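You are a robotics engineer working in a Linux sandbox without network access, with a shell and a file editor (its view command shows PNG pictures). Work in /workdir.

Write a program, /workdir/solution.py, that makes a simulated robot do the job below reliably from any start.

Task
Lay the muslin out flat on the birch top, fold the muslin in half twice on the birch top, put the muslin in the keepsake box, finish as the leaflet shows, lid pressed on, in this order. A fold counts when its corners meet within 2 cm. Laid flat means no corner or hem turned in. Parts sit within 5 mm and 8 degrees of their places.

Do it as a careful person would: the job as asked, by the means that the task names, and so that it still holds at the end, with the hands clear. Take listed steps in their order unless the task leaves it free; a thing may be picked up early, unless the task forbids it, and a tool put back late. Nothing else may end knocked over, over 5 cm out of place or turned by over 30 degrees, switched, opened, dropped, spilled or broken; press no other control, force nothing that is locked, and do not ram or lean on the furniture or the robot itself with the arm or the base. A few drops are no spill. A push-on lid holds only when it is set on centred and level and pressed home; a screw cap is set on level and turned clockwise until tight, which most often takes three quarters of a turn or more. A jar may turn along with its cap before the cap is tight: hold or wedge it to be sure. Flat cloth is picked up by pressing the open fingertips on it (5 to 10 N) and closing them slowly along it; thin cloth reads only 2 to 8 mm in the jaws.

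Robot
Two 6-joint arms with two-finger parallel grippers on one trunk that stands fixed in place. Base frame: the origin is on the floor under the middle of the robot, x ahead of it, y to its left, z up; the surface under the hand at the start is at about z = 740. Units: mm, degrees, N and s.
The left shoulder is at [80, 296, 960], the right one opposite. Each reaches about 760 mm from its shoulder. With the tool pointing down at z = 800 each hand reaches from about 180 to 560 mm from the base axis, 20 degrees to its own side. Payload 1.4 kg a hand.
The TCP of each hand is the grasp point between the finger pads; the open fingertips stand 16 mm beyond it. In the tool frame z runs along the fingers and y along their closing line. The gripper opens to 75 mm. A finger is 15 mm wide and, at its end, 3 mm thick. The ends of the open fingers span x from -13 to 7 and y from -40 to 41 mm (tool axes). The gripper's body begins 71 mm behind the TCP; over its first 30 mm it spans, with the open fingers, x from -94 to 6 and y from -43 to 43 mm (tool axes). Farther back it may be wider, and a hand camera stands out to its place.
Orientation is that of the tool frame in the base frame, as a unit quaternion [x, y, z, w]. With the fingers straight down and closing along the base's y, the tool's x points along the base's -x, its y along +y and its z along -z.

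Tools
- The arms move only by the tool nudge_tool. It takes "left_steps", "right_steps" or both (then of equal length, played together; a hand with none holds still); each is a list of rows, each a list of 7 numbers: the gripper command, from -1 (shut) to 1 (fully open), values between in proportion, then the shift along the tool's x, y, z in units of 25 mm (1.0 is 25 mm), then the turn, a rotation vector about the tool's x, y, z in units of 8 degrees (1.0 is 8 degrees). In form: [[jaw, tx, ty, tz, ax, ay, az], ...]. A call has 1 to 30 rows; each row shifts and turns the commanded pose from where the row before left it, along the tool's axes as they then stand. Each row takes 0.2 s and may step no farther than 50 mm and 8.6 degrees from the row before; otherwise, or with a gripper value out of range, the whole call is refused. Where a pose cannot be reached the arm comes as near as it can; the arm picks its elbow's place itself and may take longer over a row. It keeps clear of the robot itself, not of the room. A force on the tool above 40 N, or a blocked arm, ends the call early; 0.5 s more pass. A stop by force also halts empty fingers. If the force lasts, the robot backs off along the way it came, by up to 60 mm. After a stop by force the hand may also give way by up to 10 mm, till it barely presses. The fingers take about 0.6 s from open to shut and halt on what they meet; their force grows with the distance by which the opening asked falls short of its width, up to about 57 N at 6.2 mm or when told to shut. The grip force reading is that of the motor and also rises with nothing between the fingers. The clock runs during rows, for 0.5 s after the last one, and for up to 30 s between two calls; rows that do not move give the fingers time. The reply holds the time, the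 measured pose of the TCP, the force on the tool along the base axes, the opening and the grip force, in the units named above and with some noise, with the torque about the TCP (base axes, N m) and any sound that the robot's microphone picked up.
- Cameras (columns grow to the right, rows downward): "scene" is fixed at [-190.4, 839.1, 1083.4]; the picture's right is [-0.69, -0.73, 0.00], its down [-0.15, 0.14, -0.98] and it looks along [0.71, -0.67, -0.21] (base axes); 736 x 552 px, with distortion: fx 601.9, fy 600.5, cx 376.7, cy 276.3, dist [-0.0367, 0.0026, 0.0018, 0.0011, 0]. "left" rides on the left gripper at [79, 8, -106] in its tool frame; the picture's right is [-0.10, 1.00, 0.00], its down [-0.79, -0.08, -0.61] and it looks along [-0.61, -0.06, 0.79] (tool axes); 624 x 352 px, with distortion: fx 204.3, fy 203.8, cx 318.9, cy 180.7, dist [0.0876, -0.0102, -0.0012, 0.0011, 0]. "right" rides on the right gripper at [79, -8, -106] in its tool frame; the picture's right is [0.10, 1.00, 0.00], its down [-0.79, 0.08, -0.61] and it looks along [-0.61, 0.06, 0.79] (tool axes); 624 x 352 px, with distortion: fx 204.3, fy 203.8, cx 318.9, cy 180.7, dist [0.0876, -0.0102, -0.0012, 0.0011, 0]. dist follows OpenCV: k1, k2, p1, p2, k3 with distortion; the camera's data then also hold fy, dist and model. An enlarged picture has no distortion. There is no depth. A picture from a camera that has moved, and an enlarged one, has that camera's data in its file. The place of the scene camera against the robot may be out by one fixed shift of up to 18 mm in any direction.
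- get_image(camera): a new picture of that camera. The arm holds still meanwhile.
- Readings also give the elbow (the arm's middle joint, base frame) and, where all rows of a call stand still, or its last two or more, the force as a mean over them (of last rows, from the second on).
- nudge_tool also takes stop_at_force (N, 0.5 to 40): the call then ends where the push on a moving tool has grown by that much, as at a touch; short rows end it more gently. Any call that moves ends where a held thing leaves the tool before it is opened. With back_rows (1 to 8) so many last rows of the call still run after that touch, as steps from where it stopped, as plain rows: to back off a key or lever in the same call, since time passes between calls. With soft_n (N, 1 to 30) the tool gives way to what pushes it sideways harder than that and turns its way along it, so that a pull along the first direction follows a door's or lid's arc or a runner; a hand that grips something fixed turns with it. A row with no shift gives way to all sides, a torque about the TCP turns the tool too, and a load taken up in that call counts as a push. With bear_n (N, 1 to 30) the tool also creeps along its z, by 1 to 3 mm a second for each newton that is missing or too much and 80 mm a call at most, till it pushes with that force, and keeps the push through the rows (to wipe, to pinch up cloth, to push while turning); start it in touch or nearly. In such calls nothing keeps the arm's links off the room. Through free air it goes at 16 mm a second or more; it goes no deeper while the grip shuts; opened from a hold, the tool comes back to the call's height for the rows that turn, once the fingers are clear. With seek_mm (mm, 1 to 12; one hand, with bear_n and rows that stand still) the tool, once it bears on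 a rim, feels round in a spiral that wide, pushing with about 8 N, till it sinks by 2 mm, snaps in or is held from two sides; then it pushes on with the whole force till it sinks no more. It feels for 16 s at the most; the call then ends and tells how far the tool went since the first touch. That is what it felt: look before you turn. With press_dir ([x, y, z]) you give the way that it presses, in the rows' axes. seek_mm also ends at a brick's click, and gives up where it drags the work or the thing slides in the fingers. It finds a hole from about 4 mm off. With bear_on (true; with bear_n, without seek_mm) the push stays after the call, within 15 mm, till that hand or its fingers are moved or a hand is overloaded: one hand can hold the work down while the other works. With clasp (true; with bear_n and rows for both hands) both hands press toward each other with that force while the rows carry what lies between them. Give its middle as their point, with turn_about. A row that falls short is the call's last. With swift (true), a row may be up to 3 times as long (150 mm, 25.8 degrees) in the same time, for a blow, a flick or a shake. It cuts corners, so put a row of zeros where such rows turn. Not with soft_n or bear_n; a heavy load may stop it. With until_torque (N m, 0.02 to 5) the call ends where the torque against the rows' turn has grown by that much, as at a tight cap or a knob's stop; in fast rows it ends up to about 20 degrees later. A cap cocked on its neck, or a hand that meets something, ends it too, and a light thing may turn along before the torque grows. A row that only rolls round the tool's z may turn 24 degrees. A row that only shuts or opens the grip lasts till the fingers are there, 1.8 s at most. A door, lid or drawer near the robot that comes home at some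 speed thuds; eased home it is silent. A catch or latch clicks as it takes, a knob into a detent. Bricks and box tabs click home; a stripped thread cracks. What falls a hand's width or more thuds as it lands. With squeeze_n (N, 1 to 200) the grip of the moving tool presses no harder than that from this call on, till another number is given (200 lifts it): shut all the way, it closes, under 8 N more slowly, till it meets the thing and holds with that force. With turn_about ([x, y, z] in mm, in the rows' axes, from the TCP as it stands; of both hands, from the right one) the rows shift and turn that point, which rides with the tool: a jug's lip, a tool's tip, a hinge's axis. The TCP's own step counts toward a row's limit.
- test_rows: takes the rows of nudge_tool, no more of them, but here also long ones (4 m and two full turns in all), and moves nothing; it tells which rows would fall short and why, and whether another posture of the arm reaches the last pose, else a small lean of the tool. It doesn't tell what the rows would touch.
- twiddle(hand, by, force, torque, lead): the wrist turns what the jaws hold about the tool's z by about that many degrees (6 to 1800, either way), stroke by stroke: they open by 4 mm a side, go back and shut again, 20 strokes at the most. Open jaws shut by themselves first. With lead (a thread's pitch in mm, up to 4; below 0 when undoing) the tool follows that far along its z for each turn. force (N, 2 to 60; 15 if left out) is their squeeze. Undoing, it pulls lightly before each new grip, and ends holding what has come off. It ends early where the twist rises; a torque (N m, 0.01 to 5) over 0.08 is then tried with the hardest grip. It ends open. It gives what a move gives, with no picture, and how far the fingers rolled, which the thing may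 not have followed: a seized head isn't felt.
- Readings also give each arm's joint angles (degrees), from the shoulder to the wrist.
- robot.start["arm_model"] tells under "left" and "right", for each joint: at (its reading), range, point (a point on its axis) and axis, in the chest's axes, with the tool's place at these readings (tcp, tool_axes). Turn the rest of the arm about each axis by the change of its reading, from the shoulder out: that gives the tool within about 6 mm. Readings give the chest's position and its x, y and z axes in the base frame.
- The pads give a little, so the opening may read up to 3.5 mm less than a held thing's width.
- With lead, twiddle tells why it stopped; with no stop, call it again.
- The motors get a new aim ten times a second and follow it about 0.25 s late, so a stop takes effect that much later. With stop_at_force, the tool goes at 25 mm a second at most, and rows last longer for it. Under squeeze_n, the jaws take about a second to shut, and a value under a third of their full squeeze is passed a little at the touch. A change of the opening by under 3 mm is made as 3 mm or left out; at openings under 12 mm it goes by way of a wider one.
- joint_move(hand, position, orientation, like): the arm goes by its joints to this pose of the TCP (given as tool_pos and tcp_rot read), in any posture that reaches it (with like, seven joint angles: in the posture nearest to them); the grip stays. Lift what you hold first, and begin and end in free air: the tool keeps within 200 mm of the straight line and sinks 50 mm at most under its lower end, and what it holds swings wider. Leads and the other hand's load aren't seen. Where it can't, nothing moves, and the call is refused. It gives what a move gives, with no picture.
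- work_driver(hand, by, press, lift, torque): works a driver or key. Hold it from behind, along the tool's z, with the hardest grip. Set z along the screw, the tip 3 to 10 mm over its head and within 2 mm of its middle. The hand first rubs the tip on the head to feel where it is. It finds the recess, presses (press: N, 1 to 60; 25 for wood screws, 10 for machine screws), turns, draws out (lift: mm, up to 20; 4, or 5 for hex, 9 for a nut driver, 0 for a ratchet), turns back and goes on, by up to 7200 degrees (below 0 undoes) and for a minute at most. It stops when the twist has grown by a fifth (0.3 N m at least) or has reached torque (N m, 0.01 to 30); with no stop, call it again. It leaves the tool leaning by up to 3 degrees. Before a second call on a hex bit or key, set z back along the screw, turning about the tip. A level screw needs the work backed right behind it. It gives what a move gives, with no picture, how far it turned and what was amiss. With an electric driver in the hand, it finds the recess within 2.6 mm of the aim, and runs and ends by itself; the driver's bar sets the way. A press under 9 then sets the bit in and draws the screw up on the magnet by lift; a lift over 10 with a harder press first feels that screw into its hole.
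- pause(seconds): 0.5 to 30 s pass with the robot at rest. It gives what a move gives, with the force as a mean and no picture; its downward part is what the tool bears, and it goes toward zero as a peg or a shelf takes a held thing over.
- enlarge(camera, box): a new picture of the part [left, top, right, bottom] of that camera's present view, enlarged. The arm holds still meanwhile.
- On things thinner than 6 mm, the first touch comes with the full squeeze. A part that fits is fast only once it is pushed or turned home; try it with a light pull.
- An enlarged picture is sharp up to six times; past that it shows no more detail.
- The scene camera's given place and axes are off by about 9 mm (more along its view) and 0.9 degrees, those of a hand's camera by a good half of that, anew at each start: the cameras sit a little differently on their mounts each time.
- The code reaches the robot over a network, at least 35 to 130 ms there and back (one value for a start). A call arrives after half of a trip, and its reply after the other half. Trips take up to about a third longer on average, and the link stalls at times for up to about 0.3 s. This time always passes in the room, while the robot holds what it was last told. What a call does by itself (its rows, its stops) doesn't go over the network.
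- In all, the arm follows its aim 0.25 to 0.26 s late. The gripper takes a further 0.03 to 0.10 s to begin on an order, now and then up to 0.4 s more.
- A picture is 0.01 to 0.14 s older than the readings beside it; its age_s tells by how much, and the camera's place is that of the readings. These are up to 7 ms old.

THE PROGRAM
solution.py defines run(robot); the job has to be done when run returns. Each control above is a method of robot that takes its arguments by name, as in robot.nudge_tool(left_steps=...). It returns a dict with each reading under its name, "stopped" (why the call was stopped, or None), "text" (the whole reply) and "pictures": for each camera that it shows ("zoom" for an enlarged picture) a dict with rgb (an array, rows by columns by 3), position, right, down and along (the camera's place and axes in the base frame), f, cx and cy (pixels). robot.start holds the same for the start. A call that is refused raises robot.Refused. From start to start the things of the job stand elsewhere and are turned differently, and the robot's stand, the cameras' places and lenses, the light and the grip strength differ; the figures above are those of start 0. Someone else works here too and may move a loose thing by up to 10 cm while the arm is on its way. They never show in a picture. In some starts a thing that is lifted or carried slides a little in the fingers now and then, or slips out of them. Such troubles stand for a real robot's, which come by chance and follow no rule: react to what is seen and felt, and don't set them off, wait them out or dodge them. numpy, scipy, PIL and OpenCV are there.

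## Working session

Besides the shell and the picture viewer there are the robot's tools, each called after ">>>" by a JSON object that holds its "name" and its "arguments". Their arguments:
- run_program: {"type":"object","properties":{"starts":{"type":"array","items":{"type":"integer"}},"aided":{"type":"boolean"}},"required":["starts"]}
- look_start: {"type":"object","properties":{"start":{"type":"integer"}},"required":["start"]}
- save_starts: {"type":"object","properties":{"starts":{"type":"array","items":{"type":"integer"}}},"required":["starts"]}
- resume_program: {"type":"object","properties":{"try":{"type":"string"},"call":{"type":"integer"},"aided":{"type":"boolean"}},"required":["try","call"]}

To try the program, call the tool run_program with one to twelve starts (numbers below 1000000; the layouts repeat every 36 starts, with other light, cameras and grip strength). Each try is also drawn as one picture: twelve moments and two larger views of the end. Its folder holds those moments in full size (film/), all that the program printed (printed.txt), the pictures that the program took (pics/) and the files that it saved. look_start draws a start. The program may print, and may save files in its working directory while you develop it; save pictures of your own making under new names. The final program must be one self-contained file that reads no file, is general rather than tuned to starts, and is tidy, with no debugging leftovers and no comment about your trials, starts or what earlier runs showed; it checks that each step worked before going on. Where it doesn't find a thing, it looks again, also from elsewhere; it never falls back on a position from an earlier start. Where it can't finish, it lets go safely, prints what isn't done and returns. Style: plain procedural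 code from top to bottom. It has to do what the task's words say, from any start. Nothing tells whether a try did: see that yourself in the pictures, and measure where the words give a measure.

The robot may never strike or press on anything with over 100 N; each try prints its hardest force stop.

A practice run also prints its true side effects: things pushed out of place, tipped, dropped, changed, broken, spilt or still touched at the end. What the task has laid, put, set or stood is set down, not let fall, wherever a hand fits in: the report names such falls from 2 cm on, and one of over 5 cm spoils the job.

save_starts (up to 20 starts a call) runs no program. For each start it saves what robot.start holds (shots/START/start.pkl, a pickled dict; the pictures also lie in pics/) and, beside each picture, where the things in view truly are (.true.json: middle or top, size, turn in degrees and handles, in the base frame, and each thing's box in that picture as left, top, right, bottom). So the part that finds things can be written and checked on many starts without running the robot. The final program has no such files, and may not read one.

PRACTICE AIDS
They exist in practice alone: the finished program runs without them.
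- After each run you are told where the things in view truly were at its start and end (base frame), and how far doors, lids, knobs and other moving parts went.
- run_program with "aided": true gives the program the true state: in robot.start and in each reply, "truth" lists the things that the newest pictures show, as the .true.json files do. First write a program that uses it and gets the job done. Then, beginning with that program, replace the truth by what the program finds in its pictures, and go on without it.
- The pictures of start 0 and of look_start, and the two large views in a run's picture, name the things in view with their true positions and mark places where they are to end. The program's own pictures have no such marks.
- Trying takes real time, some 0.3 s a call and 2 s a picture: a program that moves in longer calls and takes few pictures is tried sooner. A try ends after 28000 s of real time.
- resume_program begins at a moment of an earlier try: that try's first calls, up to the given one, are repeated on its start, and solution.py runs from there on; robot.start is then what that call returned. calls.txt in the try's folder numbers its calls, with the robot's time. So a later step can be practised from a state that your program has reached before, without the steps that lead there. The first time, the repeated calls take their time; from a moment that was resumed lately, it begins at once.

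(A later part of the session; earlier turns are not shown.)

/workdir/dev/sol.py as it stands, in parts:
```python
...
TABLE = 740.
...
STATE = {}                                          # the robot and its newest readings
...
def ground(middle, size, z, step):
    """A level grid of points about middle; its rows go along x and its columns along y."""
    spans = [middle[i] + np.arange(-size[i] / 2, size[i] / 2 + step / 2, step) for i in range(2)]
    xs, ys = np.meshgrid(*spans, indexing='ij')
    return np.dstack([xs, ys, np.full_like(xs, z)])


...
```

```bash
cd /workdir; cat src/p4_parts.py
```

```text
# ---------------------------------------------------------------- finding the parts

STANDING = (10, 10, 2, 4, 4, 10)                    # how far a pose may be off: shifts and turns
FALLEN = (15, 15, 12, 15, 15, 15)
LEVEL = (15, 15, .7, .1, .1, 10)
IN_HAND = (4, 4, 3, 5, 5, 5)


def over(name, points, margin=0.):
    """Which points lie within a thing's outline, seen from above."""
    return np.all(abs((points - THINGS[name][0]) @ THINGS[name][1])[..., :2] < np.divide(SIZE[name][:2], 2) + margin, -1)


def resting_heights(name, points):
    """About how high a thing would stand at these points."""
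    if name == 'box':
        return np.full(points.shape[:-1], TABLE)
    in_box = {'lid': 62, 'tray': 38}.get(name) or np.where('tray' in THINGS and over('tray', points), 44, 14)
    return TABLE + np.where(over('box', points), in_box, 3)


def roundness(view, pixels, radius):
    """How well the picture's edges run round each point of a grid, at that many cells from it."""
    slopes = [np.gradient(cv2.GaussianBlur(np.log(sample(view['rgb'][..., i], pixels) + .1), (0, 0), .6)) for i in (0, 2)]
    field = sum((a + 1j * b) ** 2 for a, b in slopes) / (sum(a * a + b * b for a, b in slopes) + .002)
    local = ground((0, 0), (24, 24), 0, 1)[..., :2] @ [1, 1j]
    ring = (abs(abs(local) - radius) < .8) * np.exp(2j * np.angle(local))
    return sum(cv2.filter2D(part(field), -1, part(ring) / abs(ring).sum()) for part in (np.real, np.imag))


def search(name, views, target):
    """The pose in which a thing best explains the views, best near target, and how well (up to 1)."""
    size, step, own = np.array(SIZE[name]), 6. if COLOUR[name] == 'blue' else 2.5, COLOUR[name]
    grid = ground(STATE['home'][0] + [55, -320, 0], (430, 970), TABLE, step)
    grid[..., 2] = resting_heights(name, grid)
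    pixels = [project(view, grid + size[2] * (.5 if name == 'brick' else .95) * Z) for view in views]
    others = {'blue': ['wood'], 'red': ['wood', 'white', 'blue', 'green']}.get(own, ['wood', 'blue', 'green', 'red'])
    votes = np.array([np.where(sample(colour(view, own), at) > 0, 1, -1 * np.any(
        [sample(colour(view, hue), at) > 0 for hue in others], 0)) for view, at in zip(views, pixels)])
    evidence = np.float32(votes.sum(0) / np.maximum(abs(votes).sum(0), 1))
    alike = {'box': 'lid', 'lid': 'box', 'tin': 'tray'}.get(name)
    if alike and not over('box', THINGS['tray' if name == 'tin' else 'lid'][0], 108 * (name != 'tin')):
        evidence[over(alike, grid)] = 0
    local, matches = ground((0, 0), [2 * step * np.ceil(size.max() * .75 / step + 6)] * 2, 0, step), {}
    for yaw in range(0, SYMMETRY[name], 6 if size.max() > 100 else 15):
        beyond = np.max((abs(local @ turn(yaw * Z)) - size / 2)[..., :2], -1) + step * (name == 'tin')
        inside, ring = beyond < 0, (beyond > 2 * step) & (beyond < 5 * step)
        pattern = np.float32(inside / inside.sum() - ring / ring.sum()) / 2
        matches[yaw] = cv2.filter2D(evidence, -1, pattern, borderType=cv2.BORDER_CONSTANT)
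    if name == 'tin':
        rings = [cv2.dilate(roundness(view, at, size[0] / 2 / step), np.ones((3, 3))) for view, at in zip(views, pixels)]
        matches[0] = np.where(over('box', grid), np.mean(rings, 0) * (evidence > 0) * .8, matches[0])
    unlikely = np.maximum(distance(grid, target) - 120, 0) / 700
    yaw = max(matches, key=lambda yaw: np.max(matches[yaw] - unlikely))
    best = np.argmax(matches[yaw] - unlikely)
    return (grid.reshape(-1, 3)[best], turn(wrap(yaw, SYMMETRY[name]) * Z)), matches[yaw].flat[best]


def fit(name, views, pose, spread, reaches=(9, 7, 5, 3, 3)):
    """Moves a pose until the thing's outline lies on its borders, in the last view's frame. None if they don't bear it out."""
    spread = np.r_[spread, .4, 1.5 * np.tile(BACKLASH, len(views) - 1)]
    x = np.zeros(len(spread))

    def eyes(x):
        return [camera(view, None, play) for view, play in zip(views, [*x[7:].reshape(-1, 6), 0])]

    def view_gaps(x):
        return [gaps(view, part, nudged(pose, x), eye) + x[6] for view, part, eye in zip(views, seen, eyes(x))]

    for reach in reaches:
        seen = [seen_borders(view, name, nudged(pose, x), eye, reach) for view, eye in zip(views, eyes(x))]
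        x = improve(lambda x: (np.concatenate(view_gaps(x)), x / spread), x, reach / 5)
    counts = [np.sum(abs(gap) < 1.2) for gap in view_gaps(x)]
    STATE['fit'] = [int(c) for c in counts], [len(g) for g in view_gaps(x)], round(float(x[6]), 2)
    return nudged(pose, x) if counts[-1] >= 18 and min(counts) >= 8 and sum(counts) >= 20 * len(views) else None


def look(hand, target, yaw, back=135):
    """A picture, taken facing about along yaw, that shows the target just short of the fingertips."""
    tries = [(splay, pitch, roll) for splay in range(-45, 46, 15) for pitch in range(-32, 50, 8) for roll in (0, 12, 24)]
    for splay, pitch, roll in sorted(tries, key=lambda option: np.dot(np.square(option), (1, 1, 2))):
        rotation = downward(yaw + splay, pitch, -roll)
        pose = target - rotation @ [25 - back / 3, 0, back], rotation
        if reachable(hand, pose, 5) and clear(pose, 75, 20):
            move(hand, pose, jaw=75, rest=2)
            break
    return picture(hand)


def doubt(name, pose):
    return LEVEL if name == 'box' else FALLEN if over('box', pose[0], SIZE[name][1] / 2) else STANDING


def recognise(name, views, target):
    pose, match = search(name, views, target)
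    STATE['match'] = match
    guesses = [(pose[0], turn(yaw * Z) @ pose[1]) for yaw in range(0, 180, 45 if name == 'brick' else 180) if match > .5]
    if name != 'box' and name in THINGS and over('box', THINGS[name][0]):
        guesses.append(THINGS[name])
    fits = list(filter(None, (fit(name, views, guess, doubt(name, guess)) for guess in guesses)))
    if fits:
        THINGS[name] = max(fits, key=lambda pose: sum(len(seen_borders(view, name, pose, camera(view), 2)[0]) for view in views))
    return bool(fits)


def locate(hand, name):
    """Looks for a thing where it was last seen and then all over the hand's side. Gives the views that show it."""
    home = STATE['home'][0]
    places = [(THINGS[name][0] + SIZE[name][2] / 2 * Z, 200 if COLOUR[name] == 'blue' else 135)] if name in THINGS else []
    places += [(home + [x, y, 0], 200) for y in {'left': (-260, 0), 'right': (-620, -340)}[hand] for x in (180, 30)]
    for target, back in places:
        views = [look(hand, target, azimuth(hand, target) / 2 + splay, back) for splay in (-20, 20)]
        if recognise(name, views, target):
            return views
    return None


# ---------------------------------------------------------------- carrying the parts

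GRIPS = {                                           # how high the fingers end; the thing's width at each yaw of the hand
    'tray': (7, {0: 49.3, 180: 49.3}), 'brick': (13, {0: 25, 90: 45, 180: 25, 270: 45}),
    'tin': (12, dict.fromkeys(range(0, 360, 15), 41)), 'lid': (27, dict.fromkeys(range(0, 360, 15), 27.5))}


def upright(pose):
    return pose[0], turn(bearing(pose[1][:, 0]) * Z)


def facing(rotation):
    return bearing(rotation[:, 1]) - 90


def grasp_options(hand, name, final):
    """Ways of taking a thing, each with a cost: the hand's pose, the thing's width there, and the opening."""
    (height, widths), (position, rotation) = GRIPS[name], THINGS[name]
    for side, width in widths.items():
        yaw = bearing(rotation[:, 0]) + side
        away, crosswise = wrap(yaw - azimuth(hand, position)), width > min(widths.values())
        if abs(away) > 115 or final and crosswise:
            continue
        ends = placed(height * Z, THINGS[name]) - 8 * (name == 'tray') * heading(yaw)
        cost = 400 * crosswise + (wrap(yaw) if final else away / 2) ** 2 / 10
        for pitch in range(-40, 41, 5):
            for roll in (0, -8, 8, -16, 16, -24, 24):
                axes = downward(yaw, pitch, roll)
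                for room, extra in ((26, 0), (14, 300)):
                    yield cost + extra + pitch ** 2 + 6 * roll ** 2, (ends - axes @ [0, 0, FINGERTIP], axes), width, min(width + room, 75)


def plan(hand, name, goal, final):
    """A way of taking a thing, and the thing's pose at the goal, that the arm reaches with room to spare."""
    start = upright(THINGS[name])
    period = SYMMETRY[name] if final or COLOUR[name] in ('blue', 'white') else 15

    def free(pose, jaw):
        return reachable(hand, pose, 5) and reachable(hand, (pose[0] + 45 * Z, pose[1]), 2) and clear(pose, jaw, 3, name)

    for _, grasp, width, jaw in sorted(grasp_options(hand, name, final), key=lambda option: option[0]):
        if free(grasp, jaw):
            spins = [goal[1] @ turn(k * Z) @ start[1].T for k in range(0, 360, period)]
            spin = min(spins, key=lambda spin: abs(wrap(facing(spin @ grasp[1]) - (not final) * azimuth(hand, goal[0]) / 2)))
            end = goal[0] + spin @ (grasp[0] - start[0]), spin @ grasp[1]
            if reachable(hand, end, 5) if final else free(end, jaw):
                return grasp, width, jaw, (goal[0], spin @ start[1])
    return None


def lower(hand, pose, beyond=0.):
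    """Lowers the hand in short steps to that pose, or beyond it, till it is held up. Gives how much too high it stays."""
    before = where(hand)[0][2], aimed(hand)[0][2]
    while aimed(hand)[0][2] > before[1] - 13:
        z = where(hand)[0][2]
        rest = z - pose[0][2] + beyond
        step = min(rest, np.clip(rest - 30, 4, 12))
        if rest < 1.5 or not move(hand, corrected(hand, (at_height(pose[0], z - step), pose[1])), step=8):
            break
        if where(hand)[0][2] < before[0] - 2:
            before = where(hand)[0][2], aimed(hand)[0][2]
    return where(hand)[0][2] - pose[0][2]


def holds(hand):
    return JAW[hand] == 0 and abs(opening(hand) + 1 - STATE['width']) < 4.5


def note_grasp(hand, pose):
    position, rotation = where(hand)
    STATE['grasp'] = rotation.T @ (pose[0] - position), rotation.T @ pose[1]


def in_hand(hand):
    """Where the held thing is."""
    pose = where(hand)
    return placed(STATE['grasp'][0], pose), pose[1] @ STATE['grasp'][1]


def hand_for(pose, above=0.):
    """The hand's pose that brings the held thing to that pose, or so far above it."""
    rotation = pose[1] @ STATE['grasp'][1].T
    return pose[0] + above * Z - rotation @ STATE['grasp'][0], rotation


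def release(hand, room):
    """Stops pressing, opens the fingers by that much beyond the thing's width, and lifts them off it."""
    if aimed(hand)[0][2] < where(hand)[0][2] - 4:
        move(hand, where(hand), step=12)
    grip([hand], min(STATE['width'] + room, 75))
    lift([hand], 30, step=10)
    lift([hand], 60)


def take(hand, name, goal, final=False):
    """Finds a thing and takes it. Gives the pose that it is to have at the goal, or None."""
    views = locate(hand, name)
    way = views and plan(hand, name, goal, final)
    if not way:
        return None
    grasp, _, jaw, _ = way
    move(hand, raised(hand, grasp, 100), raised(hand, grasp, 50), jaw=jaw, rest=2)
    seen = fit(name, views + [picture(hand)], THINGS[name], doubt(name, THINGS[name]), (5, 3, 3))
    if not seen:
        return None
    THINGS[name] = seen
    grasp, STATE['width'], jaw, goal = plan(hand, name, goal, final) or way
    move(hand, raised(hand, grasp, 50), raised(hand, grasp, 30), step=20, jaw=jaw)
    if lower(hand, grasp) < 5:
        grip([hand], 0)
        note_grasp(hand, upright(seen))
    if holds(hand):
        return goal
    release(hand, jaw - STATE['width'])
    return None


def carry(hand, name, *poses):
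    """Moves the hand through these poses. False, with the hand lifted, if the thing has slipped out of it."""
    for pose in poses:
        move(hand, leaning(hand, *pose), step=22)
        position, rotation = upright(in_hand(hand))
        THINGS[name] = at_height(position, resting_heights(name, position)), rotation
        if not holds(hand):
            release(hand, 20)
            return False
    return True


def set_down(hand, name, goal):
    """Carries the held thing low over the table to that pose and sets it down."""
    height = 90 if over('box', THINGS[name][0], SIZE[name][1] / 2) else 42
    up = at_height(aimed(hand)[0], hand_for(goal, height)[0][2]), aimed(hand)[1]
    if not carry(hand, name, up, hand_for(goal, height), hand_for(goal, 18)):
        return False
    lower(hand, hand_for(goal), 12)
    release(hand, 20)
    THINGS[name] = goal
    return True


def bring(name, spot):
    """Sets a thing down at that spot, with the hand on its side or else with the other one."""
    for attempt in range(7):
        hand = HANDS[bool(THINGS[name][0][1] < STATE['middle'][1] + 50) != (attempt % 3 == 2)]
        goal = take(hand, name, (spot, np.eye(3)))
        done = goal and set_down(hand, name, goal)
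        park(hand)
        if done:
            return
    raise RuntimeError(f'the {name} could not be moved')


# ---------------------------------------------------------------- packing

SEATS = {'tray': (70.8, 0, 36), 'tin': (69.5, 0, 39.5), 'brick': (69, 81.2, 39.5), 'lid': (0, 0, 55)}
HOVER = {'tray': 48, 'tin': 30, 'brick': 30, 'lid': 42}


def seat(name, like=None):
    """A part's place in the box, turned as nearly like that pose as its symmetry allows."""
    yaw = wrap(bearing(THINGS['box'][1][:, 0]), 90)
    spin = 0 if like is None else bearing(like[1][:, 0]) - yaw
    position = placed(SEATS[name], (THINGS['box'][0], turn(yaw * Z)))
    return position, turn((yaw + spin - wrap(spin, SYMMETRY[name])) * Z)


def look_at_held(name):
    """Notes from a picture how the held part truly sits in the hand. Gives that view."""
    view = picture('left')
    seen = fit(name, [view], in_hand('left'), IN_HAND)
    if seen:
        note_grasp('left', seen)
    say('    held', bool(seen), STATE['fit'], STATE['grasp'][0])
    return view


def insert(name, goal):
    """Lines the held part up over its place and lowers it. True if it has come down all the way."""
    for _ in range(4):
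        home_in({'left': hand_for(goal, HOVER[name])}, .8, 2)
        THINGS['box'] = fit('box', [look_at_held(name)], THINGS['box'], (1.5, 4, .5, .1, .1, 1)) or THINGS['box']
        goal = seat(name, goal)
        say('   off', in_hand('left')[0] - goal[0], turn_vector(in_hand('left')[1] @ goal[1].T), 'box', STATE['fit'], THINGS['box'][0])
        if np.all(abs(in_hand('left')[0] - goal[0])[:2] < [2, .6]) or not holds('left'):
            break
    short = 4 * (name == 'brick')                   # the fingers don't fit into the brick's compartment
    high = holds('left') and lower('left', hand_for(goal, short), 0 if short else 10)
    say('   lowered', high, in_hand('left')[0] - goal[0]); picture('left'); report(name)
    return holds('left') and -7 < high < 3.5


def hook_lid(goal):
    """Lowers the tilted lid's near right corner past the box's, draws it against the box, and levels it there."""
    def hand_at(across, height, tilt):
        return hand_for((goal[0] + [across, across, height], turn(tilt * unit(X - Y)) @ goal[1]))

    move('left', hand_at(-6, 42, 5))
    home_in({'left': hand_at(-6, 42, 5)}, 2, 2)
    look_at_held('lid')
    lower('left', hand_at(-6, 19, 5))
    say('   hook', in_hand('left')[0] - goal[0], turn_vector(in_hand('left')[1] @ goal[1].T)); picture('left'); report('lid')
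    for way in ((-2, 19, 5), (2, 19, 5), (5, 19, 5), (6, 16, 4), (7, 13, 2.5), (8, 10, 1), (9, 7, 0), (9, 4, 0)):
        move('left', corrected('left', hand_at(*way)), step=8)
        say('    way', way, in_hand('left')[0] - goal[0], turn_vector(in_hand('left')[1] @ goal[1].T))
    high = holds('left') and lower('left', (at_height(where('left')[0], hand_at(0, 0, 0)[0][2]), hand_at(0, 0, 0)[1]), 10)
    say('   lowered', high, in_hand('left')[0] - goal[0]); picture('left'); report('lid')
    THINGS['box'] = at_height(in_hand('left')[0], TABLE), THINGS['box'][1]
    return holds('left') and high < 2


def press_home():
    """Pushes the held lid down, harder and harder, until it snaps on."""
    for _ in range(8):
        if STATE['snapped'] or not shift('left', -8 * Z, step=8, rest=1):
            break
    say('   pressed', where('left')[0] - aimed('left')[0], STATE['reply']['left_wrist_force'])
    return STATE['snapped']


def seated(name):
    """Whether the part is seen to sit in its place."""
    views = [look('left', seat(name)[0] + SIZE[name][2] * Z, yaw, 170 if name == 'lid' else 120) for yaw in (-25, 15)]
    THINGS['box'] = fit('box', views, THINGS['box'], LEVEL) or THINGS['box']
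    goal = seat(name)
    seen = fit(name, views, goal, (3, 3, 4, 6, 6, 4), (6, 4, 3, 3))
    say('   seated?', STATE['fit'], seen and (seen[0] - goal[0], turn_vector(seen[1] @ goal[1].T))); report(name, 'PACKED')
    THINGS[name] = seen or goal
    return bool(seen) and np.linalg.norm(seen[0] - goal[0]) < 5 and np.linalg.norm(turn_vector(seen[1] @ goal[1].T)) < 7


def pack(name):
    """Takes a part with the left hand and sets it in its place. True if it then sits there."""
    goal = take('left', name, seat(name), True)
    if not goal:
        return False
    hover = hand_for(goal, 97 - SEATS[name][2])
    if not carry('left', name, raised('left', aimed('left'), 25)):
        return False
    look_at_held(name)
    beside = hover[0] + (placed([0, -125 - SIZE[name][1] / 2, 0], THINGS['box']) - goal[0])[1] * Y
    if not carry('left', name, (beside, hover[1]), hover):
        return False
    for _ in range(3):
        if not carry('left', name, hand_for(goal, HOVER[name])):
            return False
        if hook_lid(goal) and press_home() if name == 'lid' else insert(name, goal):
            release('left', 6)
            return seated(name) and (name != 'lid' or STATE['snapped'])
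    if holds('left'):
        set_down('left', name, (STATE['middle'], goal[1]))
    return False


def put_in_place(name):
    for _ in range(6):
        if distance(THINGS[name][0], STATE['middle']) > 40:
            bring(name, STATE['middle'])
        locate('left', 'box')
        done = pack(name) or over('box', THINGS[name][0]) and name != 'lid' and seated(name)
        park('left')
        if done:
            return
    raise RuntimeError(f'the {name} is not in its place')
```

```bash
cd /workdir
python3 - <<'E'
s=open('src/p4_parts.py').read()
s=s.replace("grid = ground(STATE['home'][0] + [55, -320, 0], (430, 970), TABLE, step)","grid = ground(target if name == 'box' else STATE['home'][0] + [55, -320, 0], (430, 970), TABLE, step)")
open('src/p4_parts.py','w').write(s)
E
cat dev/x0.py dev/x1.py dev/x3.py dev/c5.py dev/c6.py dev/c7.py src/dbg.py dev/mk.sh dev/vs.py; rm -rf dev/q; mkdir dev/q; chmod 777 dev/q; bash dev/mk.sh x1 x3 c5 c6 c7 x9 e61
```

```text
STARTS = {-190.4: 0, -1076.1: 1, -183.2: 2, -150.0: 3, 141.5: 4, 91.3: 5, 145.1: 6, -69.2: 7, 124.0: 8, -431.3: 9, -166.3: 10, 167.9: 11, -263.1: 12, -59.2: 13, -333.3: 14, -29.3: 15, -257.6: 16, 33.6: 17, -447.9: 18, 11.2: 19, -254.6: 20, -1.5: 21, -322.0: 22, 37.2: 23, -107.8: 24, -93.2: 25, -201.4: 26, -19.9: 27, -260.4: 28, 120.2: 29, 113.9: 30, 21.8: 31, 89.6: 32, -731.4: 33, 38.0: 34, -196.0: 35}
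def T(name): return np.array(DBG['truth'][name]['centre'])
def variant(options):
    import os
    for i in range(len(options)):
        try: os.mkdir(f'/workdir/dev/q/{i}'); return options[i]
        except FileExistsError: pass
    return options[0]
def zoom_at(hand, p, half=40):
    v = picture(hand); u = project(v, np.array(p, float)); b = np.clip([u[0] - half, u[1] - half * .56, u[0] + half, u[1] + half * .56], 0, [623, 351, 623, 351])
    as_view(hand, STATE['robot'].enlarge(camera=hand, box=[int(x) for x in b])['pictures']['zoom']); DBG['views'][-1]['zoom'] = 1; del DBG['views'][-2]
NAMES = {'box': 'keepsake box', 'lid': 'keepsake lid', 'tray': 'little tray', 'tin': 'tooth tin', 'brick': 'toy brick'}
def report(name, tag='truth'):
    t = DBG['truth'].get(NAMES[name]); b = DBG['truth'].get('keepsake box')
    if t and b: say('   ', tag, name, np.array(t['centre']) - b['centre'], t['yaw'], t['tilt'], t['foot_top_z'], 'box', b['centre'], b['yaw'])
def off_truth(name):
    t = DBG['truth'].get(NAMES[name])
    if not t or name not in THINGS: return ''
    c = placed([0, 0, {'lid': 23.5}.get(name, SIZE[name][2] / 2)], THINGS[name])
    return f"err {c - t['centre']} yaw {wrap(bearing(THINGS[name][1][:, 0]) - t['yaw'] - 90, SYMMETRY[name]):.1f} tilt {np.degrees(np.arccos(THINGS[name][1][2, 2])):.0f}/{t['tilt']}"
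def logged(name, after=None):
    f = globals()[name]
    def g(*a, **k):
        r = f(*a, **k); (after or (lambda r, *a, **k: say(' ', name, '->', r if isinstance(r, (bool, type(None))) else '.', [x for x in a if isinstance(x, (str, tuple, bool, int, float, np.floating)) and np.isscalar(x)])))(r, *a, **k); return r
    globals()[name] = g
def slant(R):
    yaw = bearing(R[:, 1]) - 90; z = turn(-yaw * Z) @ R[:, 2]; return np.round([yaw, np.degrees(np.arcsin(z[0])), np.degrees(np.arcsin(z[1]))])
logged('recognise', lambda r, name, *a: say('  recognise', name, r, round(float(STATE['match']), 2), STATE.get('fit'), off_truth(name)))
logged('plan', lambda r, hand, name, *a: say('   plan', hand, name, r and (r[0][0], slant(r[0][1]), r[1:3]), off_truth(name), STATE.get('fit')))
logged('take', lambda r, hand, name, *a: say('  take', hand, name, bool(r), opening(hand), STATE.get('grasp', [0])[0]))
for n in ('set_down', 'pack'): logged(n)
def _seen(r):
    views, edge = r; STATE['n'] = STATE.get('n', -1) + 1; muslin('look %d' % STATE['n']); mark('look%d' % STATE['n'])
    try: g = ('gaps', np.array([c[2] for c in corners(edge).values()]).round(), 'off')
    except Exception: g = ()
    say('   area %.2f' % spread(edge), 'size', rectangle(edge)[1], *(g if is_square(edge) or folded(edge, 1) or folded(edge, 2) else ('tips', [(t[0][:2].round().astype(int).tolist(), round(float(t[2]), 1)) for t in tips(views, edge)])))
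    if DBG.get('meet'): meet(DBG.pop('meet'))
def grips(): return [(opening(h), STATE['reply'][h + '_grip_force']) for h in HANDS]
def meet(tag):
    if 'muslin' not in DBG['truth']: return
    C = np.array(DBG['truth']['muslin']['own_corners']); D = np.linalg.norm(C[:, None] - C, axis=-1); say('MEET', tag, D[np.triu_indices(4, 1)].round())
logged('see_muslin', _seen)
logged('pinch', lambda r, p, *a, **k: say('  pinch', r, grips(), *[(q[0].round(), round(bearing(-q[1][:, 0])), round(np.degrees(np.arccos(-q[1][2, 2])))) for q in p.values()]))
logged('hang', lambda r, *a: (say('  span %.0f' % span(), grips())))
logged('best_pair', lambda r, *a: say('  side', r[1]))
logged('flatten', lambda r, *a: (say('FLAT'), mark('flat')))
logged('fold_once', lambda r, *a: (say('  fold_once ->', r), DBG.update(meet='once')))
logged('fold_again', lambda r, *a: (say('  fold_again ->', r), DBG.update(meet='twice')))
logged('stowed', lambda r, *a: (say('  stowed ->', r), muslin('in'), meet('stowed'), mark('stowed')))
logged('clear_lane', lambda r: mark('lane'))
logged('put_in_place', lambda r, name: (mark(name), say('DONE', name)))
for n in ('shake_out', 'fetch_muslin', 'stow_muslin'): logged(n)
logged('smooth_corner', lambda r, e, key: say('  smooth_corner ->', key))
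logged('press_down', lambda r, hands: say('   pressed', [(round(where(h)[0][2] - 756), round(aimed(h)[0][2] - where(h)[0][2])) for h in hands]))
def ends_at(hand): return placed([0, 0, FINGERTIP], where(hand))
def closeup(hand, half=50): zoom_at(hand, ends_at(hand) + 8 * Z, half)
def note(hand, hem, u, t):
    c = (ends_at(hand) - hem) @ u; w = opening(hand); R = where(hand)[1]
    say('    ', t, 'outer %.1f inner %.1f w %.1f z %.1f aim-u %.1f aim-z %.1f slope %.1f' % (c - w / 2, c + w / 2, w, ends_at(hand)[2] - 740, (aimed(hand)[0] - where(hand)[0]) @ u, (aimed(hand)[0] - where(hand)[0])[2], np.degrees(np.arcsin((R[:, 1] * np.sign(R[:, 1] @ u))[2]))))
    if t in ('down', 'up') or t == 'close' and 20 < w < 29: closeup(hand, 70)
cd /workdir; cat src/p[1-8]*.py > dev/sol.py; F=""; for n in "$@"; do F="$F dev/$n.py"; done; cat dev/sol.py dev/dbg.py dev/x0.py $F > solution.py; python3 dev/chk.py; date
from off import *
# vs.py RUNS : zooms, then top views of each look and of the stowed state
ims=[]
for n in sys.argv[1].split(','):
  for r in ([f'../runs/{n}'] if 'start' in n else runs(n)):
    V=load(r); row=[]
    for v in V:
        if v.get('zoom'): row.append(cv2.resize(bgr(v)[:,70:-70],(300,220)))
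    row=[row[int(i)] for i in sys.argv[2].split(',') if int(i)<len(row)] if sys.argv[2] else []
    for v in ([v for v in V if 'see_muslin' in v['tag']][-2:-1]+[v for v in V if 'stowed' in v['tag']][-1:]):
        m=v['truth']['muslin']; mid=np.array(m['centre']); im=top(v,mid,(220,300),748,1)[:220,:300].copy()
        for j,c in enumerate(m['own_corners']): cv2.circle(im,(int(150-(c[1]-mid[1])),int(110-(c[0]-mid[0]))),2,(0,0,255),-1)
        row.append(im)
    N=len(sys.argv[2].split(','))*bool(sys.argv[2])+2; row+=[row[0]*0]*(N-len(row)); label(row[0],r[-12:].split('/')[-1]); ims+=row
K=int(sys.argv[3]) if len(sys.argv)>3 else N
cv2.imwrite('a.png',mont(ims,K,min(300,1500//K)))
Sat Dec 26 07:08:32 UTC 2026cat: src/dbg.py: No such file or directory
```

>>> {"name": "resume_program", "arguments": {"try": "075_start1", "call": 253, "aided": true}}

```text
start 1: the program ran to its end; ended at 540 s after 152 calls; force stops 0; side effects: none; picture: runs/116_start1/film.png
truly, at the start (base frame, mm): muslin middle [498.0, 35.0, 757.0], its own corners [[409.0, 68.0, 747.0], [444.0, -17.0, 741.0], [557.0, -56.0, 743.0], [523.0, 100.0, 742.0]], 26% lying open; birch top top [536.0, -5.0, 740.0], turned -90.0 degrees; keepsake box inside top [375.0, 315.0, 744.0], turned -90.0 degrees; little tray middle [573.0, -213.0, 756.0], turned -110.0 degrees; tooth tin middle [591.0, -372.0, 758.0], turned -119.0 degrees; toy brick middle [407.0, -381.0, 758.0], turned 104.0 degrees; keepsake lid middle [345.0, -224.0, 769.0], turned -7.0 degrees; keepsake box middle [375.0, 315.0, 775.0], turned -90.0 degrees; lid board middle [435.0, -260.0, 743.0], turned -91.0 degrees
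truly, at the end (base frame, mm): muslin middle [514.0, 540.0, 751.0], its own corners [[589.0, 477.0, 750.0], [569.0, 489.0, 763.0], [579.0, 494.0, 753.0], [566.0, 460.0, 754.0]], 27% lying open; birch top top [536.0, -5.0, 740.0], turned -90.0 degrees; keepsake box inside top [539.0, 558.0, 744.0], turned -90.0 degrees; little tray middle [573.0, -213.0, 756.0], turned -110.0 degrees; tooth tin middle [591.0, -372.0, 758.0], turned -119.0 degrees; toy brick middle [407.0, -381.0, 758.0], turned 104.0 degrees; keepsake lid middle [313.0, -235.0, 769.0], turned 1.0 degrees; keepsake box middle [539.0, 558.0, 775.0], turned -90.0 degrees; leaflet middle [749.0, 470.0, 873.0], turned -90.0 degrees; lid board middle [435.0, -260.0, 743.0], turned -91.0 degrees
truly, parts that move: pink kit box left lid wing turns from 90 (shut) to 0 (open) degrees: 0 at the start, 0 to 0 on the way, 0 at the end; pink kit box lid flap turns from 90 (shut) to 0 (open) degrees: 0 at the start, 0 to 0 on the way, 0 at the end; pink kit box left side turns from 90 (shut) to 0 (open) degrees: -0 at the start, -0 to -0 on the way, -0 at the end; pink kit box left back ear turns from 90 (shut) to 0 (open) degrees: 0 at the start, 0 to 0 on the way, 0 at the end; pink kit box left front ear turns from 90 (shut) to 0 (open) degrees: -0 at the start, -0 to -0 on the way, -0 at the end; pink kit box back wall turns from 90 (shut) to 0 (open) degrees: -0 at the start, -0 to -0 on the way, -0 at the end; pink kit box lid turns from 90 (shut) to 0 (open) degrees: -0 at the start, -0 to -0 on the way, -0 at the end
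```

```bash
cd /workdir; cat runs/116_start1/out.txt | cut -c1-260 | tail -60; cat dev/dbg.py; cd dev; python3 vs.py 116 0,1,2,3,4,5,6,7 4
```

```text
[253 t315] variant (18, 0.47)
[258 t323]   recognise box True 1.0 ([153, 137], [154, 139], -0.05) err [-2.4  4.2  0.1] yaw -0.6 tilt 0/0
[279 t347]   recognise box True 0.75 ([130, 109], [130, 112], 0.12) err [0.1 1.9 0. ] yaw -0.5 tilt 0/0
[283 t353] look 8 muslin (434,229,1) (437,-42,1) (430,-46,3) (429,230,1) 0.5 754.0 {}
[283 t353] MARK look8
[283 t353]    area 0.51 size [138.9 279.1] gaps [5. 4. 3. 7.] off
[283 t353]    off [ -95.2 -313.7    0.2] -20.4 277
[284 t353]   !! nudge_tool ['left hand out of reach, approached as far as the arm can: row 6 (row 6: the arm would meet the other arm; short by 16.0 mm and 1.0 degrees)'] ['overhang', 'drag_muslin', 'move', '<genexpr>', 'send'] ('left', array([-37.7,  36.6, 10
[290 t362]    pressed [(2, -22)]
[295 t387]    dragged -90 [  6.5 -13.7   0.4]
[300 t393] watch muslin (451,442,2) (357,227,1) (350,223,3) (450,441,1) 0.48 756.0 {}
[300 t393] MEET watch [235. 241.   2.   8. 233. 240.]
[300 t393]    off [-18.6 -51.4   0.2] -42.8 262
[306 t401]    pressed [(0, -12)]
[308 t406]    dragged 0 [13.  -1.6  2. ]
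[313 t413] watch muslin (408,522,2) (392,283,1) (386,273,3) (408,524,1) 0.48 756.0 {}
[313 t413] MEET watch [240. 250.   2.  12. 242. 252.]
[313 t413]    off [-12.9  -8.2   0.2] -23.5 264
[318 t422]    pressed [(0, -15)]
[320 t425]    dragged -90 [-4.3 -1.3  0.5]
[325 t432] watch muslin (381,548,2) (428,321,1) (429,311,3) (380,550,1) 0.47 756.0 {}
[325 t432] MEET watch [232. 242.   2.  10. 234. 244.]
[325 t432] MARK brink
[333 t439]    took 2.1 [  1.6 -17.7   5.9]
[333 t439] took muslin (371,566,11) (427,320,1) (427,310,3) (369,567,12) 0.46 765.0 {}
[334 t443] mid muslin (406,409,115) (427,320,1) (427,310,3) (402,411,111) 0.28 865.0 {}
[337 t443]    moved [2.5 0.5 0. ] lap 18
[338 t446] down muslin (433,304,10) (434,321,1) (428,310,1) (431,307,10) 0.24 782.0 {}
[346 t455] watch muslin (440,304,7) (434,321,1) (428,310,2) (443,312,5) 0.27 761.0 {}
[346 t455] MEET watch [19. 14.  9. 13. 13. 15.]
[346 t455] MARK twice
[346 t455]    off [  -8.6 -140.3    0.2] -4.1 141
[352 t464]    pressed [(1, -13)]
[355 t476]    dragged -90 [11.7 -0.9  3. ]
[360 t482] watch muslin (375,556,7) (359,550,1) (369,542,1) (361,559,3) 0.27 758.0 {}
[360 t482] MEET watch [18. 16. 15. 13.  9. 19.]
[360 t482]    off [ 6.2 -6.2  0.2] -10.1 141
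[364 t490]    pressed [(1, -18)]
[366 t492]    dragged -90 [5.8 3.2 2.1]
[371 t499] watch muslin (369,561,7) (353,554,1) (364,547,1) (349,563,-2) 0.27 758.0 {}
[371 t499] MEET watch [18. 16. 22. 13. 10. 22.]
[371 t499]    off [ 3.5 -2.2  0.2] -7.4 142
[377 t508]    pressed [(1, -16)]
[379 t510]    dragged -90 [2.5 3.1 2.1]
[384 t516] watch muslin (359,569,1) (346,559,-4) (356,554,1) (339,569,-5) 0.27 758.0 {}
[384 t516] MEET watch [17. 15. 21. 12. 12. 23.]
[384 t516] MARK brink2
[393 t524]    took 2.7 [  2.6 -21.5  10.9]
[393 t524] took muslin (358,571,8) (343,562,4) (356,556,3) (331,568,15) 0.26 765.0 {}
[394 t527] hung muslin (361,531,231) (348,522,227) (359,524,219) (342,515,241) 0.09 981.0 {}
[397 t532] laid muslin (586,519,60) (569,522,57) (579,522,46) (560,512,69) 0.21 809.0 {}
[405 t540]   stowed -> True
[405 t540] in muslin (589,477,10) (569,489,23) (579,494,13) (566,460,14) 0.27 767.0 {}
[405 t540] MEET stowed [27. 20. 29. 15. 31. 36.]
[405 t540] MARK stowed
[405 t540] end; real 266


# ================= development layer
import pickle, time, traceback
np.set_printoptions(precision=1, suppress=True, linewidth=220)
DBG = {'views': [], 'calls': 0, 'truth': {}, 'marks': {}}
def say(*a):
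    if 'out' not in DBG: DBG['out'] = open('out.txt', 'w')
    print(f"[{DBG['calls']} t{STATE['reply']['time_s']:.0f}]", *a, file=DBG['out'], flush=True)
def callers(): return [f.name for f in traceback.extract_stack() if f.name not in ('<module>', 'run', 'main', 'call', 'callers', 'as_view', 'picture', '<listcomp>', 'play')][-5:]
class Proxy:
    def __init__(self, robot): self.robot = robot; self.start = robot.start; self.Refused = robot.Refused; self.note(robot.start)
    def note(self, r):
        if 'truth' in r: DBG['truth'].update({t['name']: t for t in r['truth']})
    def __getattr__(self, name):
        def call(**k):
            try: r = getattr(self.robot, name)(**k)
            except self.Refused as e: say('  REFUSED', name, str(e)[:200], callers()); raise
            DBG['calls'] += 1; self.note(r)
            if name in ('nudge_tool', 'joint_move', 'pause'):
                odd = [l[:230] for l in r['text'].split('\n') if not l.startswith(('left_', 'right_', 'chest', 'time_s', 'truth', 'head', 'stops so far')) and 'joints allow' not in l]
                if odd: say('  !!', name, odd, callers(), *[(h, joints(h, AIM[h]), np.array(r[h + '_joint angles'])) for h in HANDS if h + '_steps' in k])
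            return r
        return call
_as_view = as_view
def as_view(hand, shot):
    v = _as_view(hand, shot)
    DBG['views'].append(dict({k: w for k, w in v.items() if k != 'rgb'}, png=cv2.imencode('.png', shot['rgb'])[1], gain=BALANCE[hand], call=DBG['calls'],
        tag=callers(), truth=dict(DBG['truth']), things=dict(THINGS), jaw=JAW.get(hand), t=STATE['reply']['time_s']))
    return v
def muslin(tag=''):
    m = DBG['truth'].get('muslin', {})
    say(tag, 'muslin', ' '.join(f'({c[0]:.0f},{c[1]:.0f},{c[2] - 740:.0f})' for c in m.get('own_corners', [])), m.get('lies_open'), m.get('top_z'), {k: v for k, v in m.items() if 'fold' in k})
    return np.array(m.get('own_corners'))
def state(hand, tag=''):
    r = STATE['reply']; say(' ', tag, hand, where(hand)[0], 'aim', aimed(hand)[0], 'F', r.get(hand + '_mean force', r[hand + '_wrist_force']), 'w', opening(hand), r[hand + '_grip_force'])
def mark(name):
    DBG['marks'][name] = pickle.dumps(dict(call=DBG['calls'], AIM=AIM, JAW=JAW, ERROR=ERROR, THINGS=THINGS, BALANCE=BALANCE, MOUNT=MOUNT, STATE={k: v for k, v in STATE.items() if k not in ('robot', 'reply')})); say('MARK', name)
def restore(robot, blob):
    d = pickle.loads(blob); STATE.update(robot=robot, reply=robot.start)
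    for k in ('AIM', 'JAW', 'ERROR', 'THINGS', 'BALANCE', 'MOUNT', 'STATE'): globals()[k].update(d[k])
_run = run
def run(robot):
    t = time.time()
    try: main(Proxy(robot))
    except Exception: say(traceback.format_exc()); print('EXC', traceback.format_exc().split('\n')[-2])
    finally:
        say('end; real', round(time.time() - t))
        pickle.dump(dict(views=DBG['views'], error=ERROR, things=THINGS, mount=MOUNT, marks=DBG['marks'], state={k: v for k, v in STATE.items() if k not in ('robot', 'reply')}, extra=DBG.get('extra')), open('log.pkl', 'wb'))
```

View /workdir/dev/a.png

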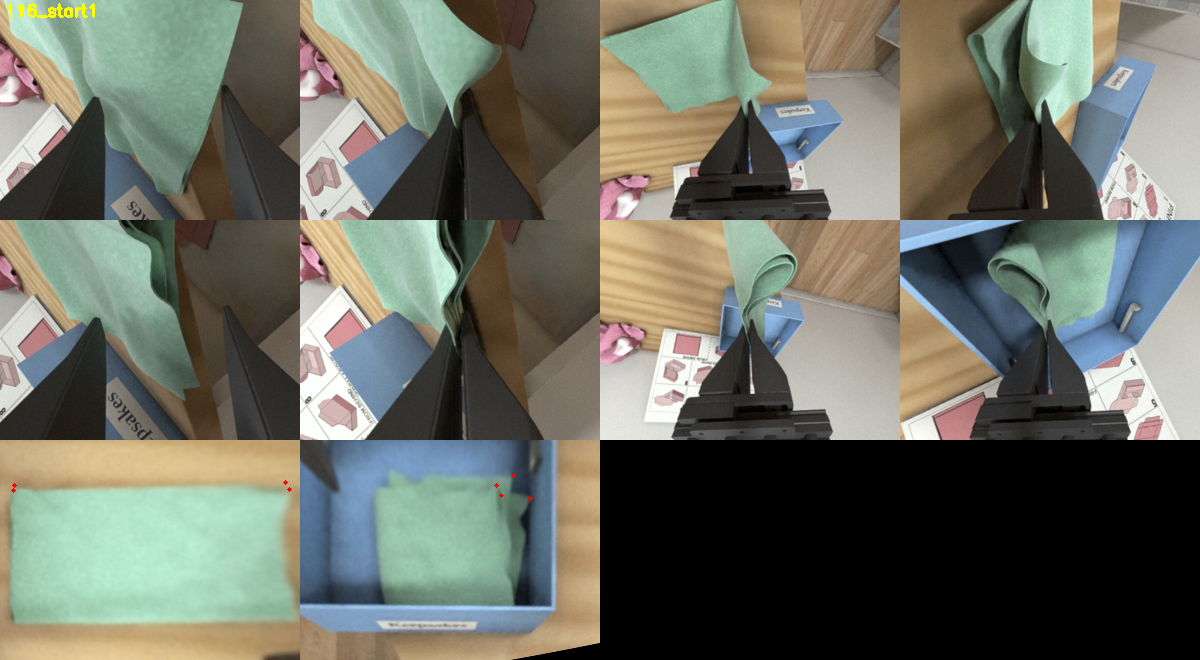

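>>> {"name": "resume_program", "arguments": {"try": "075_start35", "call": 307, "aided": true}}

```text
start 35: the program ran to its end; ended at 498 s after 94 calls; force stops 0; side effects: none; picture: runs/117_start35/film.png
truly, at the start (base frame, mm): muslin middle [454.0, 30.0, 763.0], its own corners [[376.0, 71.0, 746.0], [406.0, -23.0, 741.0], [516.0, -47.0, 756.0], [452.0, 115.0, 752.0]], 20% lying open; birch top top [536.0, -5.0, 740.0], turned -90.0 degrees; keepsake box inside top [375.0, 315.0, 744.0], turned -90.0 degrees; little tray middle [566.0, -232.0, 756.0], turned -89.0 degrees; tooth tin middle [583.0, -402.0, 758.0], turned -150.0 degrees; toy brick middle [373.0, -413.0, 756.0], turned 175.0 degrees; keepsake lid middle [392.0, -242.0, 769.0], turned -89.0 degrees; room light switch middle [300.0, -483.0, 1150.0], slid to -0.0 (shut 0.0, open 4.0); keepsake box middle [375.0, 315.0, 775.0], turned -90.0 degrees; lid board middle [441.0, -266.0, 743.0], turned -89.0 degrees
truly, at the end (base frame, mm): muslin middle [375.0, 474.0, 749.0], its own corners [[426.0, 457.0, 741.0], [251.0, 508.0, 734.0], [247.0, 508.0, 736.0], [442.0, 447.0, 741.0]], 30% lying open; birch top top [536.0, -5.0, 740.0], turned -90.0 degrees; keepsake box inside top [547.0, 561.0, 744.0], turned -88.0 degrees; little tray middle [566.0, -232.0, 756.0], turned -89.0 degrees; tooth tin middle [583.0, -403.0, 758.0], turned -150.0 degrees; toy brick middle [373.0, -413.0, 756.0], turned 175.0 degrees; keepsake lid middle [310.0, -241.0, 769.0], turned -90.0 degrees; keepsake box middle [547.0, 561.0, 775.0], turned -88.0 degrees; lid board middle [441.0, -266.0, 743.0], turned -89.0 degrees; room light switch middle [300.0, -483.0, 1150.0],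 slid to -0.0 (shut 0.0, open 4.0)
truly, parts that move: room light switch slides from 0 (shut) to 4 (open) mm: -0 at the start, -0 to -0 on the way, -0 at the end; pink kit box lid flap turns from 90 (shut) to 0 (open) degrees: 0 at the start, 0 to 0 on the way, 0 at the end
EXC RuntimeError: no drag
```

>>> {"name": "resume_program", "arguments": {"try": "075_start3", "call": 234, "aided": true}}

```text
start 3: the program ran to its end; ended at 509 s after 142 calls; force stops 0; side effects: none; picture: runs/118_start3/film.png
truly, at the start (base frame, mm): muslin middle [482.0, 32.0, 761.0], its own corners [[398.0, 53.0, 746.0], [441.0, -11.0, 741.0], [567.0, 3.0, 741.0], [490.0, 116.0, 741.0]], 23% lying open; birch top top [536.0, -5.0, 740.0], turned -90.0 degrees; keepsake box inside top [375.0, 315.0, 744.0], turned -90.0 degrees; little tray middle [563.0, -213.0, 756.0], turned -88.0 degrees; tooth tin middle [542.0, -375.0, 758.0], turned -169.0 degrees; toy brick middle [612.0, -378.0, 755.0], turned 0.0 degrees; keepsake lid middle [381.0, -191.0, 769.0], turned -14.0 degrees; room light switch middle [300.0, -483.0, 1150.0], slid to -0.0 (shut 0.0, open 4.0); keepsake box middle [375.0, 315.0, 775.0], turned -90.0 degrees; lid board middle [438.0, -248.0, 743.0], turned -88.0 degrees
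truly, at the end (base frame, mm): muslin middle [513.0, 537.0, 750.0], its own corners [[575.0, 476.0, 745.0], [581.0, 497.0, 767.0], [584.0, 480.0, 756.0], [575.0, 482.0, 753.0]], 25% lying open; birch top top [536.0, -5.0, 740.0], turned -90.0 degrees; keepsake box inside top [534.0, 557.0, 744.0], turned -89.0 degrees; little tray middle [563.0, -213.0, 756.0], turned -88.0 degrees; tooth tin middle [542.0, -375.0, 758.0], turned -169.0 degrees; toy brick middle [612.0, -378.0, 755.0], turned 0.0 degrees; keepsake lid middle [311.0, -242.0, 769.0], turned 0.0 degrees; keepsake box middle [534.0, 557.0, 775.0], turned -89.0 degrees; leaflet middle [749.0, 470.0, 873.0], turned -90.0 degrees; lid board middle [438.0, -248.0, 743.0], turned -88.0 degrees; room light switch middle [300.0, -483.0, 1150.0], slid to -0.0 (shut 0.0, open 4.0)
truly, parts that move: room light switch slides from 0 (shut) to 4 (open) mm: -0 at the start, -0 to -0 on the way, -0 at the end; pink kit box left lid wing turns from 90 (shut) to 0 (open) degrees: 0 at the start, 0 to 0 on the way, 0 at the end; pink kit box lid flap turns from 90 (shut) to 0 (open) degrees: 0 at the start, 0 to 0 on the way, 0 at the end; pink kit box lid turns from 90 (shut) to 0 (open) degrees: -0 at the start, -0 to -0 on the way, -0 at the end
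```

>>> {"name": "resume_program", "arguments": {"try": "075_start2", "call": 210, "aided": true}}

```text
start 2: the program ran to its end; ended at 452 s after 136 calls; force stops 0; side effects: none; picture: runs/119_start2/film.png
truly, at the start (base frame, mm): muslin middle [455.0, 46.0, 760.0], its own corners [[371.0, 82.0, 749.0], [409.0, -1.0, 741.0], [529.0, 8.0, 742.0], [467.0, 124.0, 741.0]], 22% lying open; birch top top [536.0, -5.0, 740.0], turned -90.0 degrees; keepsake box inside top [375.0, 315.0, 744.0], turned -90.0 degrees; little tray middle [561.0, -171.0, 756.0], turned -114.0 degrees; tooth tin middle [568.0, -422.0, 756.0], turned 80.0 degrees; toy brick middle [460.0, -394.0, 758.0], turned -90.0 degrees; keepsake lid middle [348.0, -226.0, 769.0], turned 95.0 degrees; keepsake box middle [375.0, 315.0, 775.0], turned -90.0 degrees; lid board middle [440.0, -275.0, 743.0], turned -90.0 degrees
truly, at the end (base frame, mm): muslin middle [518.0, 543.0, 752.0], its own corners [[577.0, 478.0, 752.0], [583.0, 479.0, 753.0], [585.0, 496.0, 748.0], [570.0, 470.0, 748.0]], 24% lying open; birch top top [536.0, -5.0, 740.0], turned -90.0 degrees; keepsake box inside top [539.0, 558.0, 744.0], turned -90.0 degrees; little tray middle [561.0, -171.0, 756.0], turned -114.0 degrees; tooth tin middle [568.0, -422.0, 756.0], turned 81.0 degrees; toy brick middle [460.0, -394.0, 758.0], turned -90.0 degrees; keepsake lid middle [313.0, -242.0, 768.0], turned 90.0 degrees; keepsake box middle [539.0, 558.0, 775.0], turned -90.0 degrees; leaflet middle [749.0, 470.0, 873.0], turned -90.0 degrees; lid board middle [440.0, -275.0, 743.0], turned -90.0 degrees
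truly, parts that move: room light switch slides from 0 (shut) to 4 (open) mm: -0 at the start, -0 to -0 on the way, -0 at the end
```

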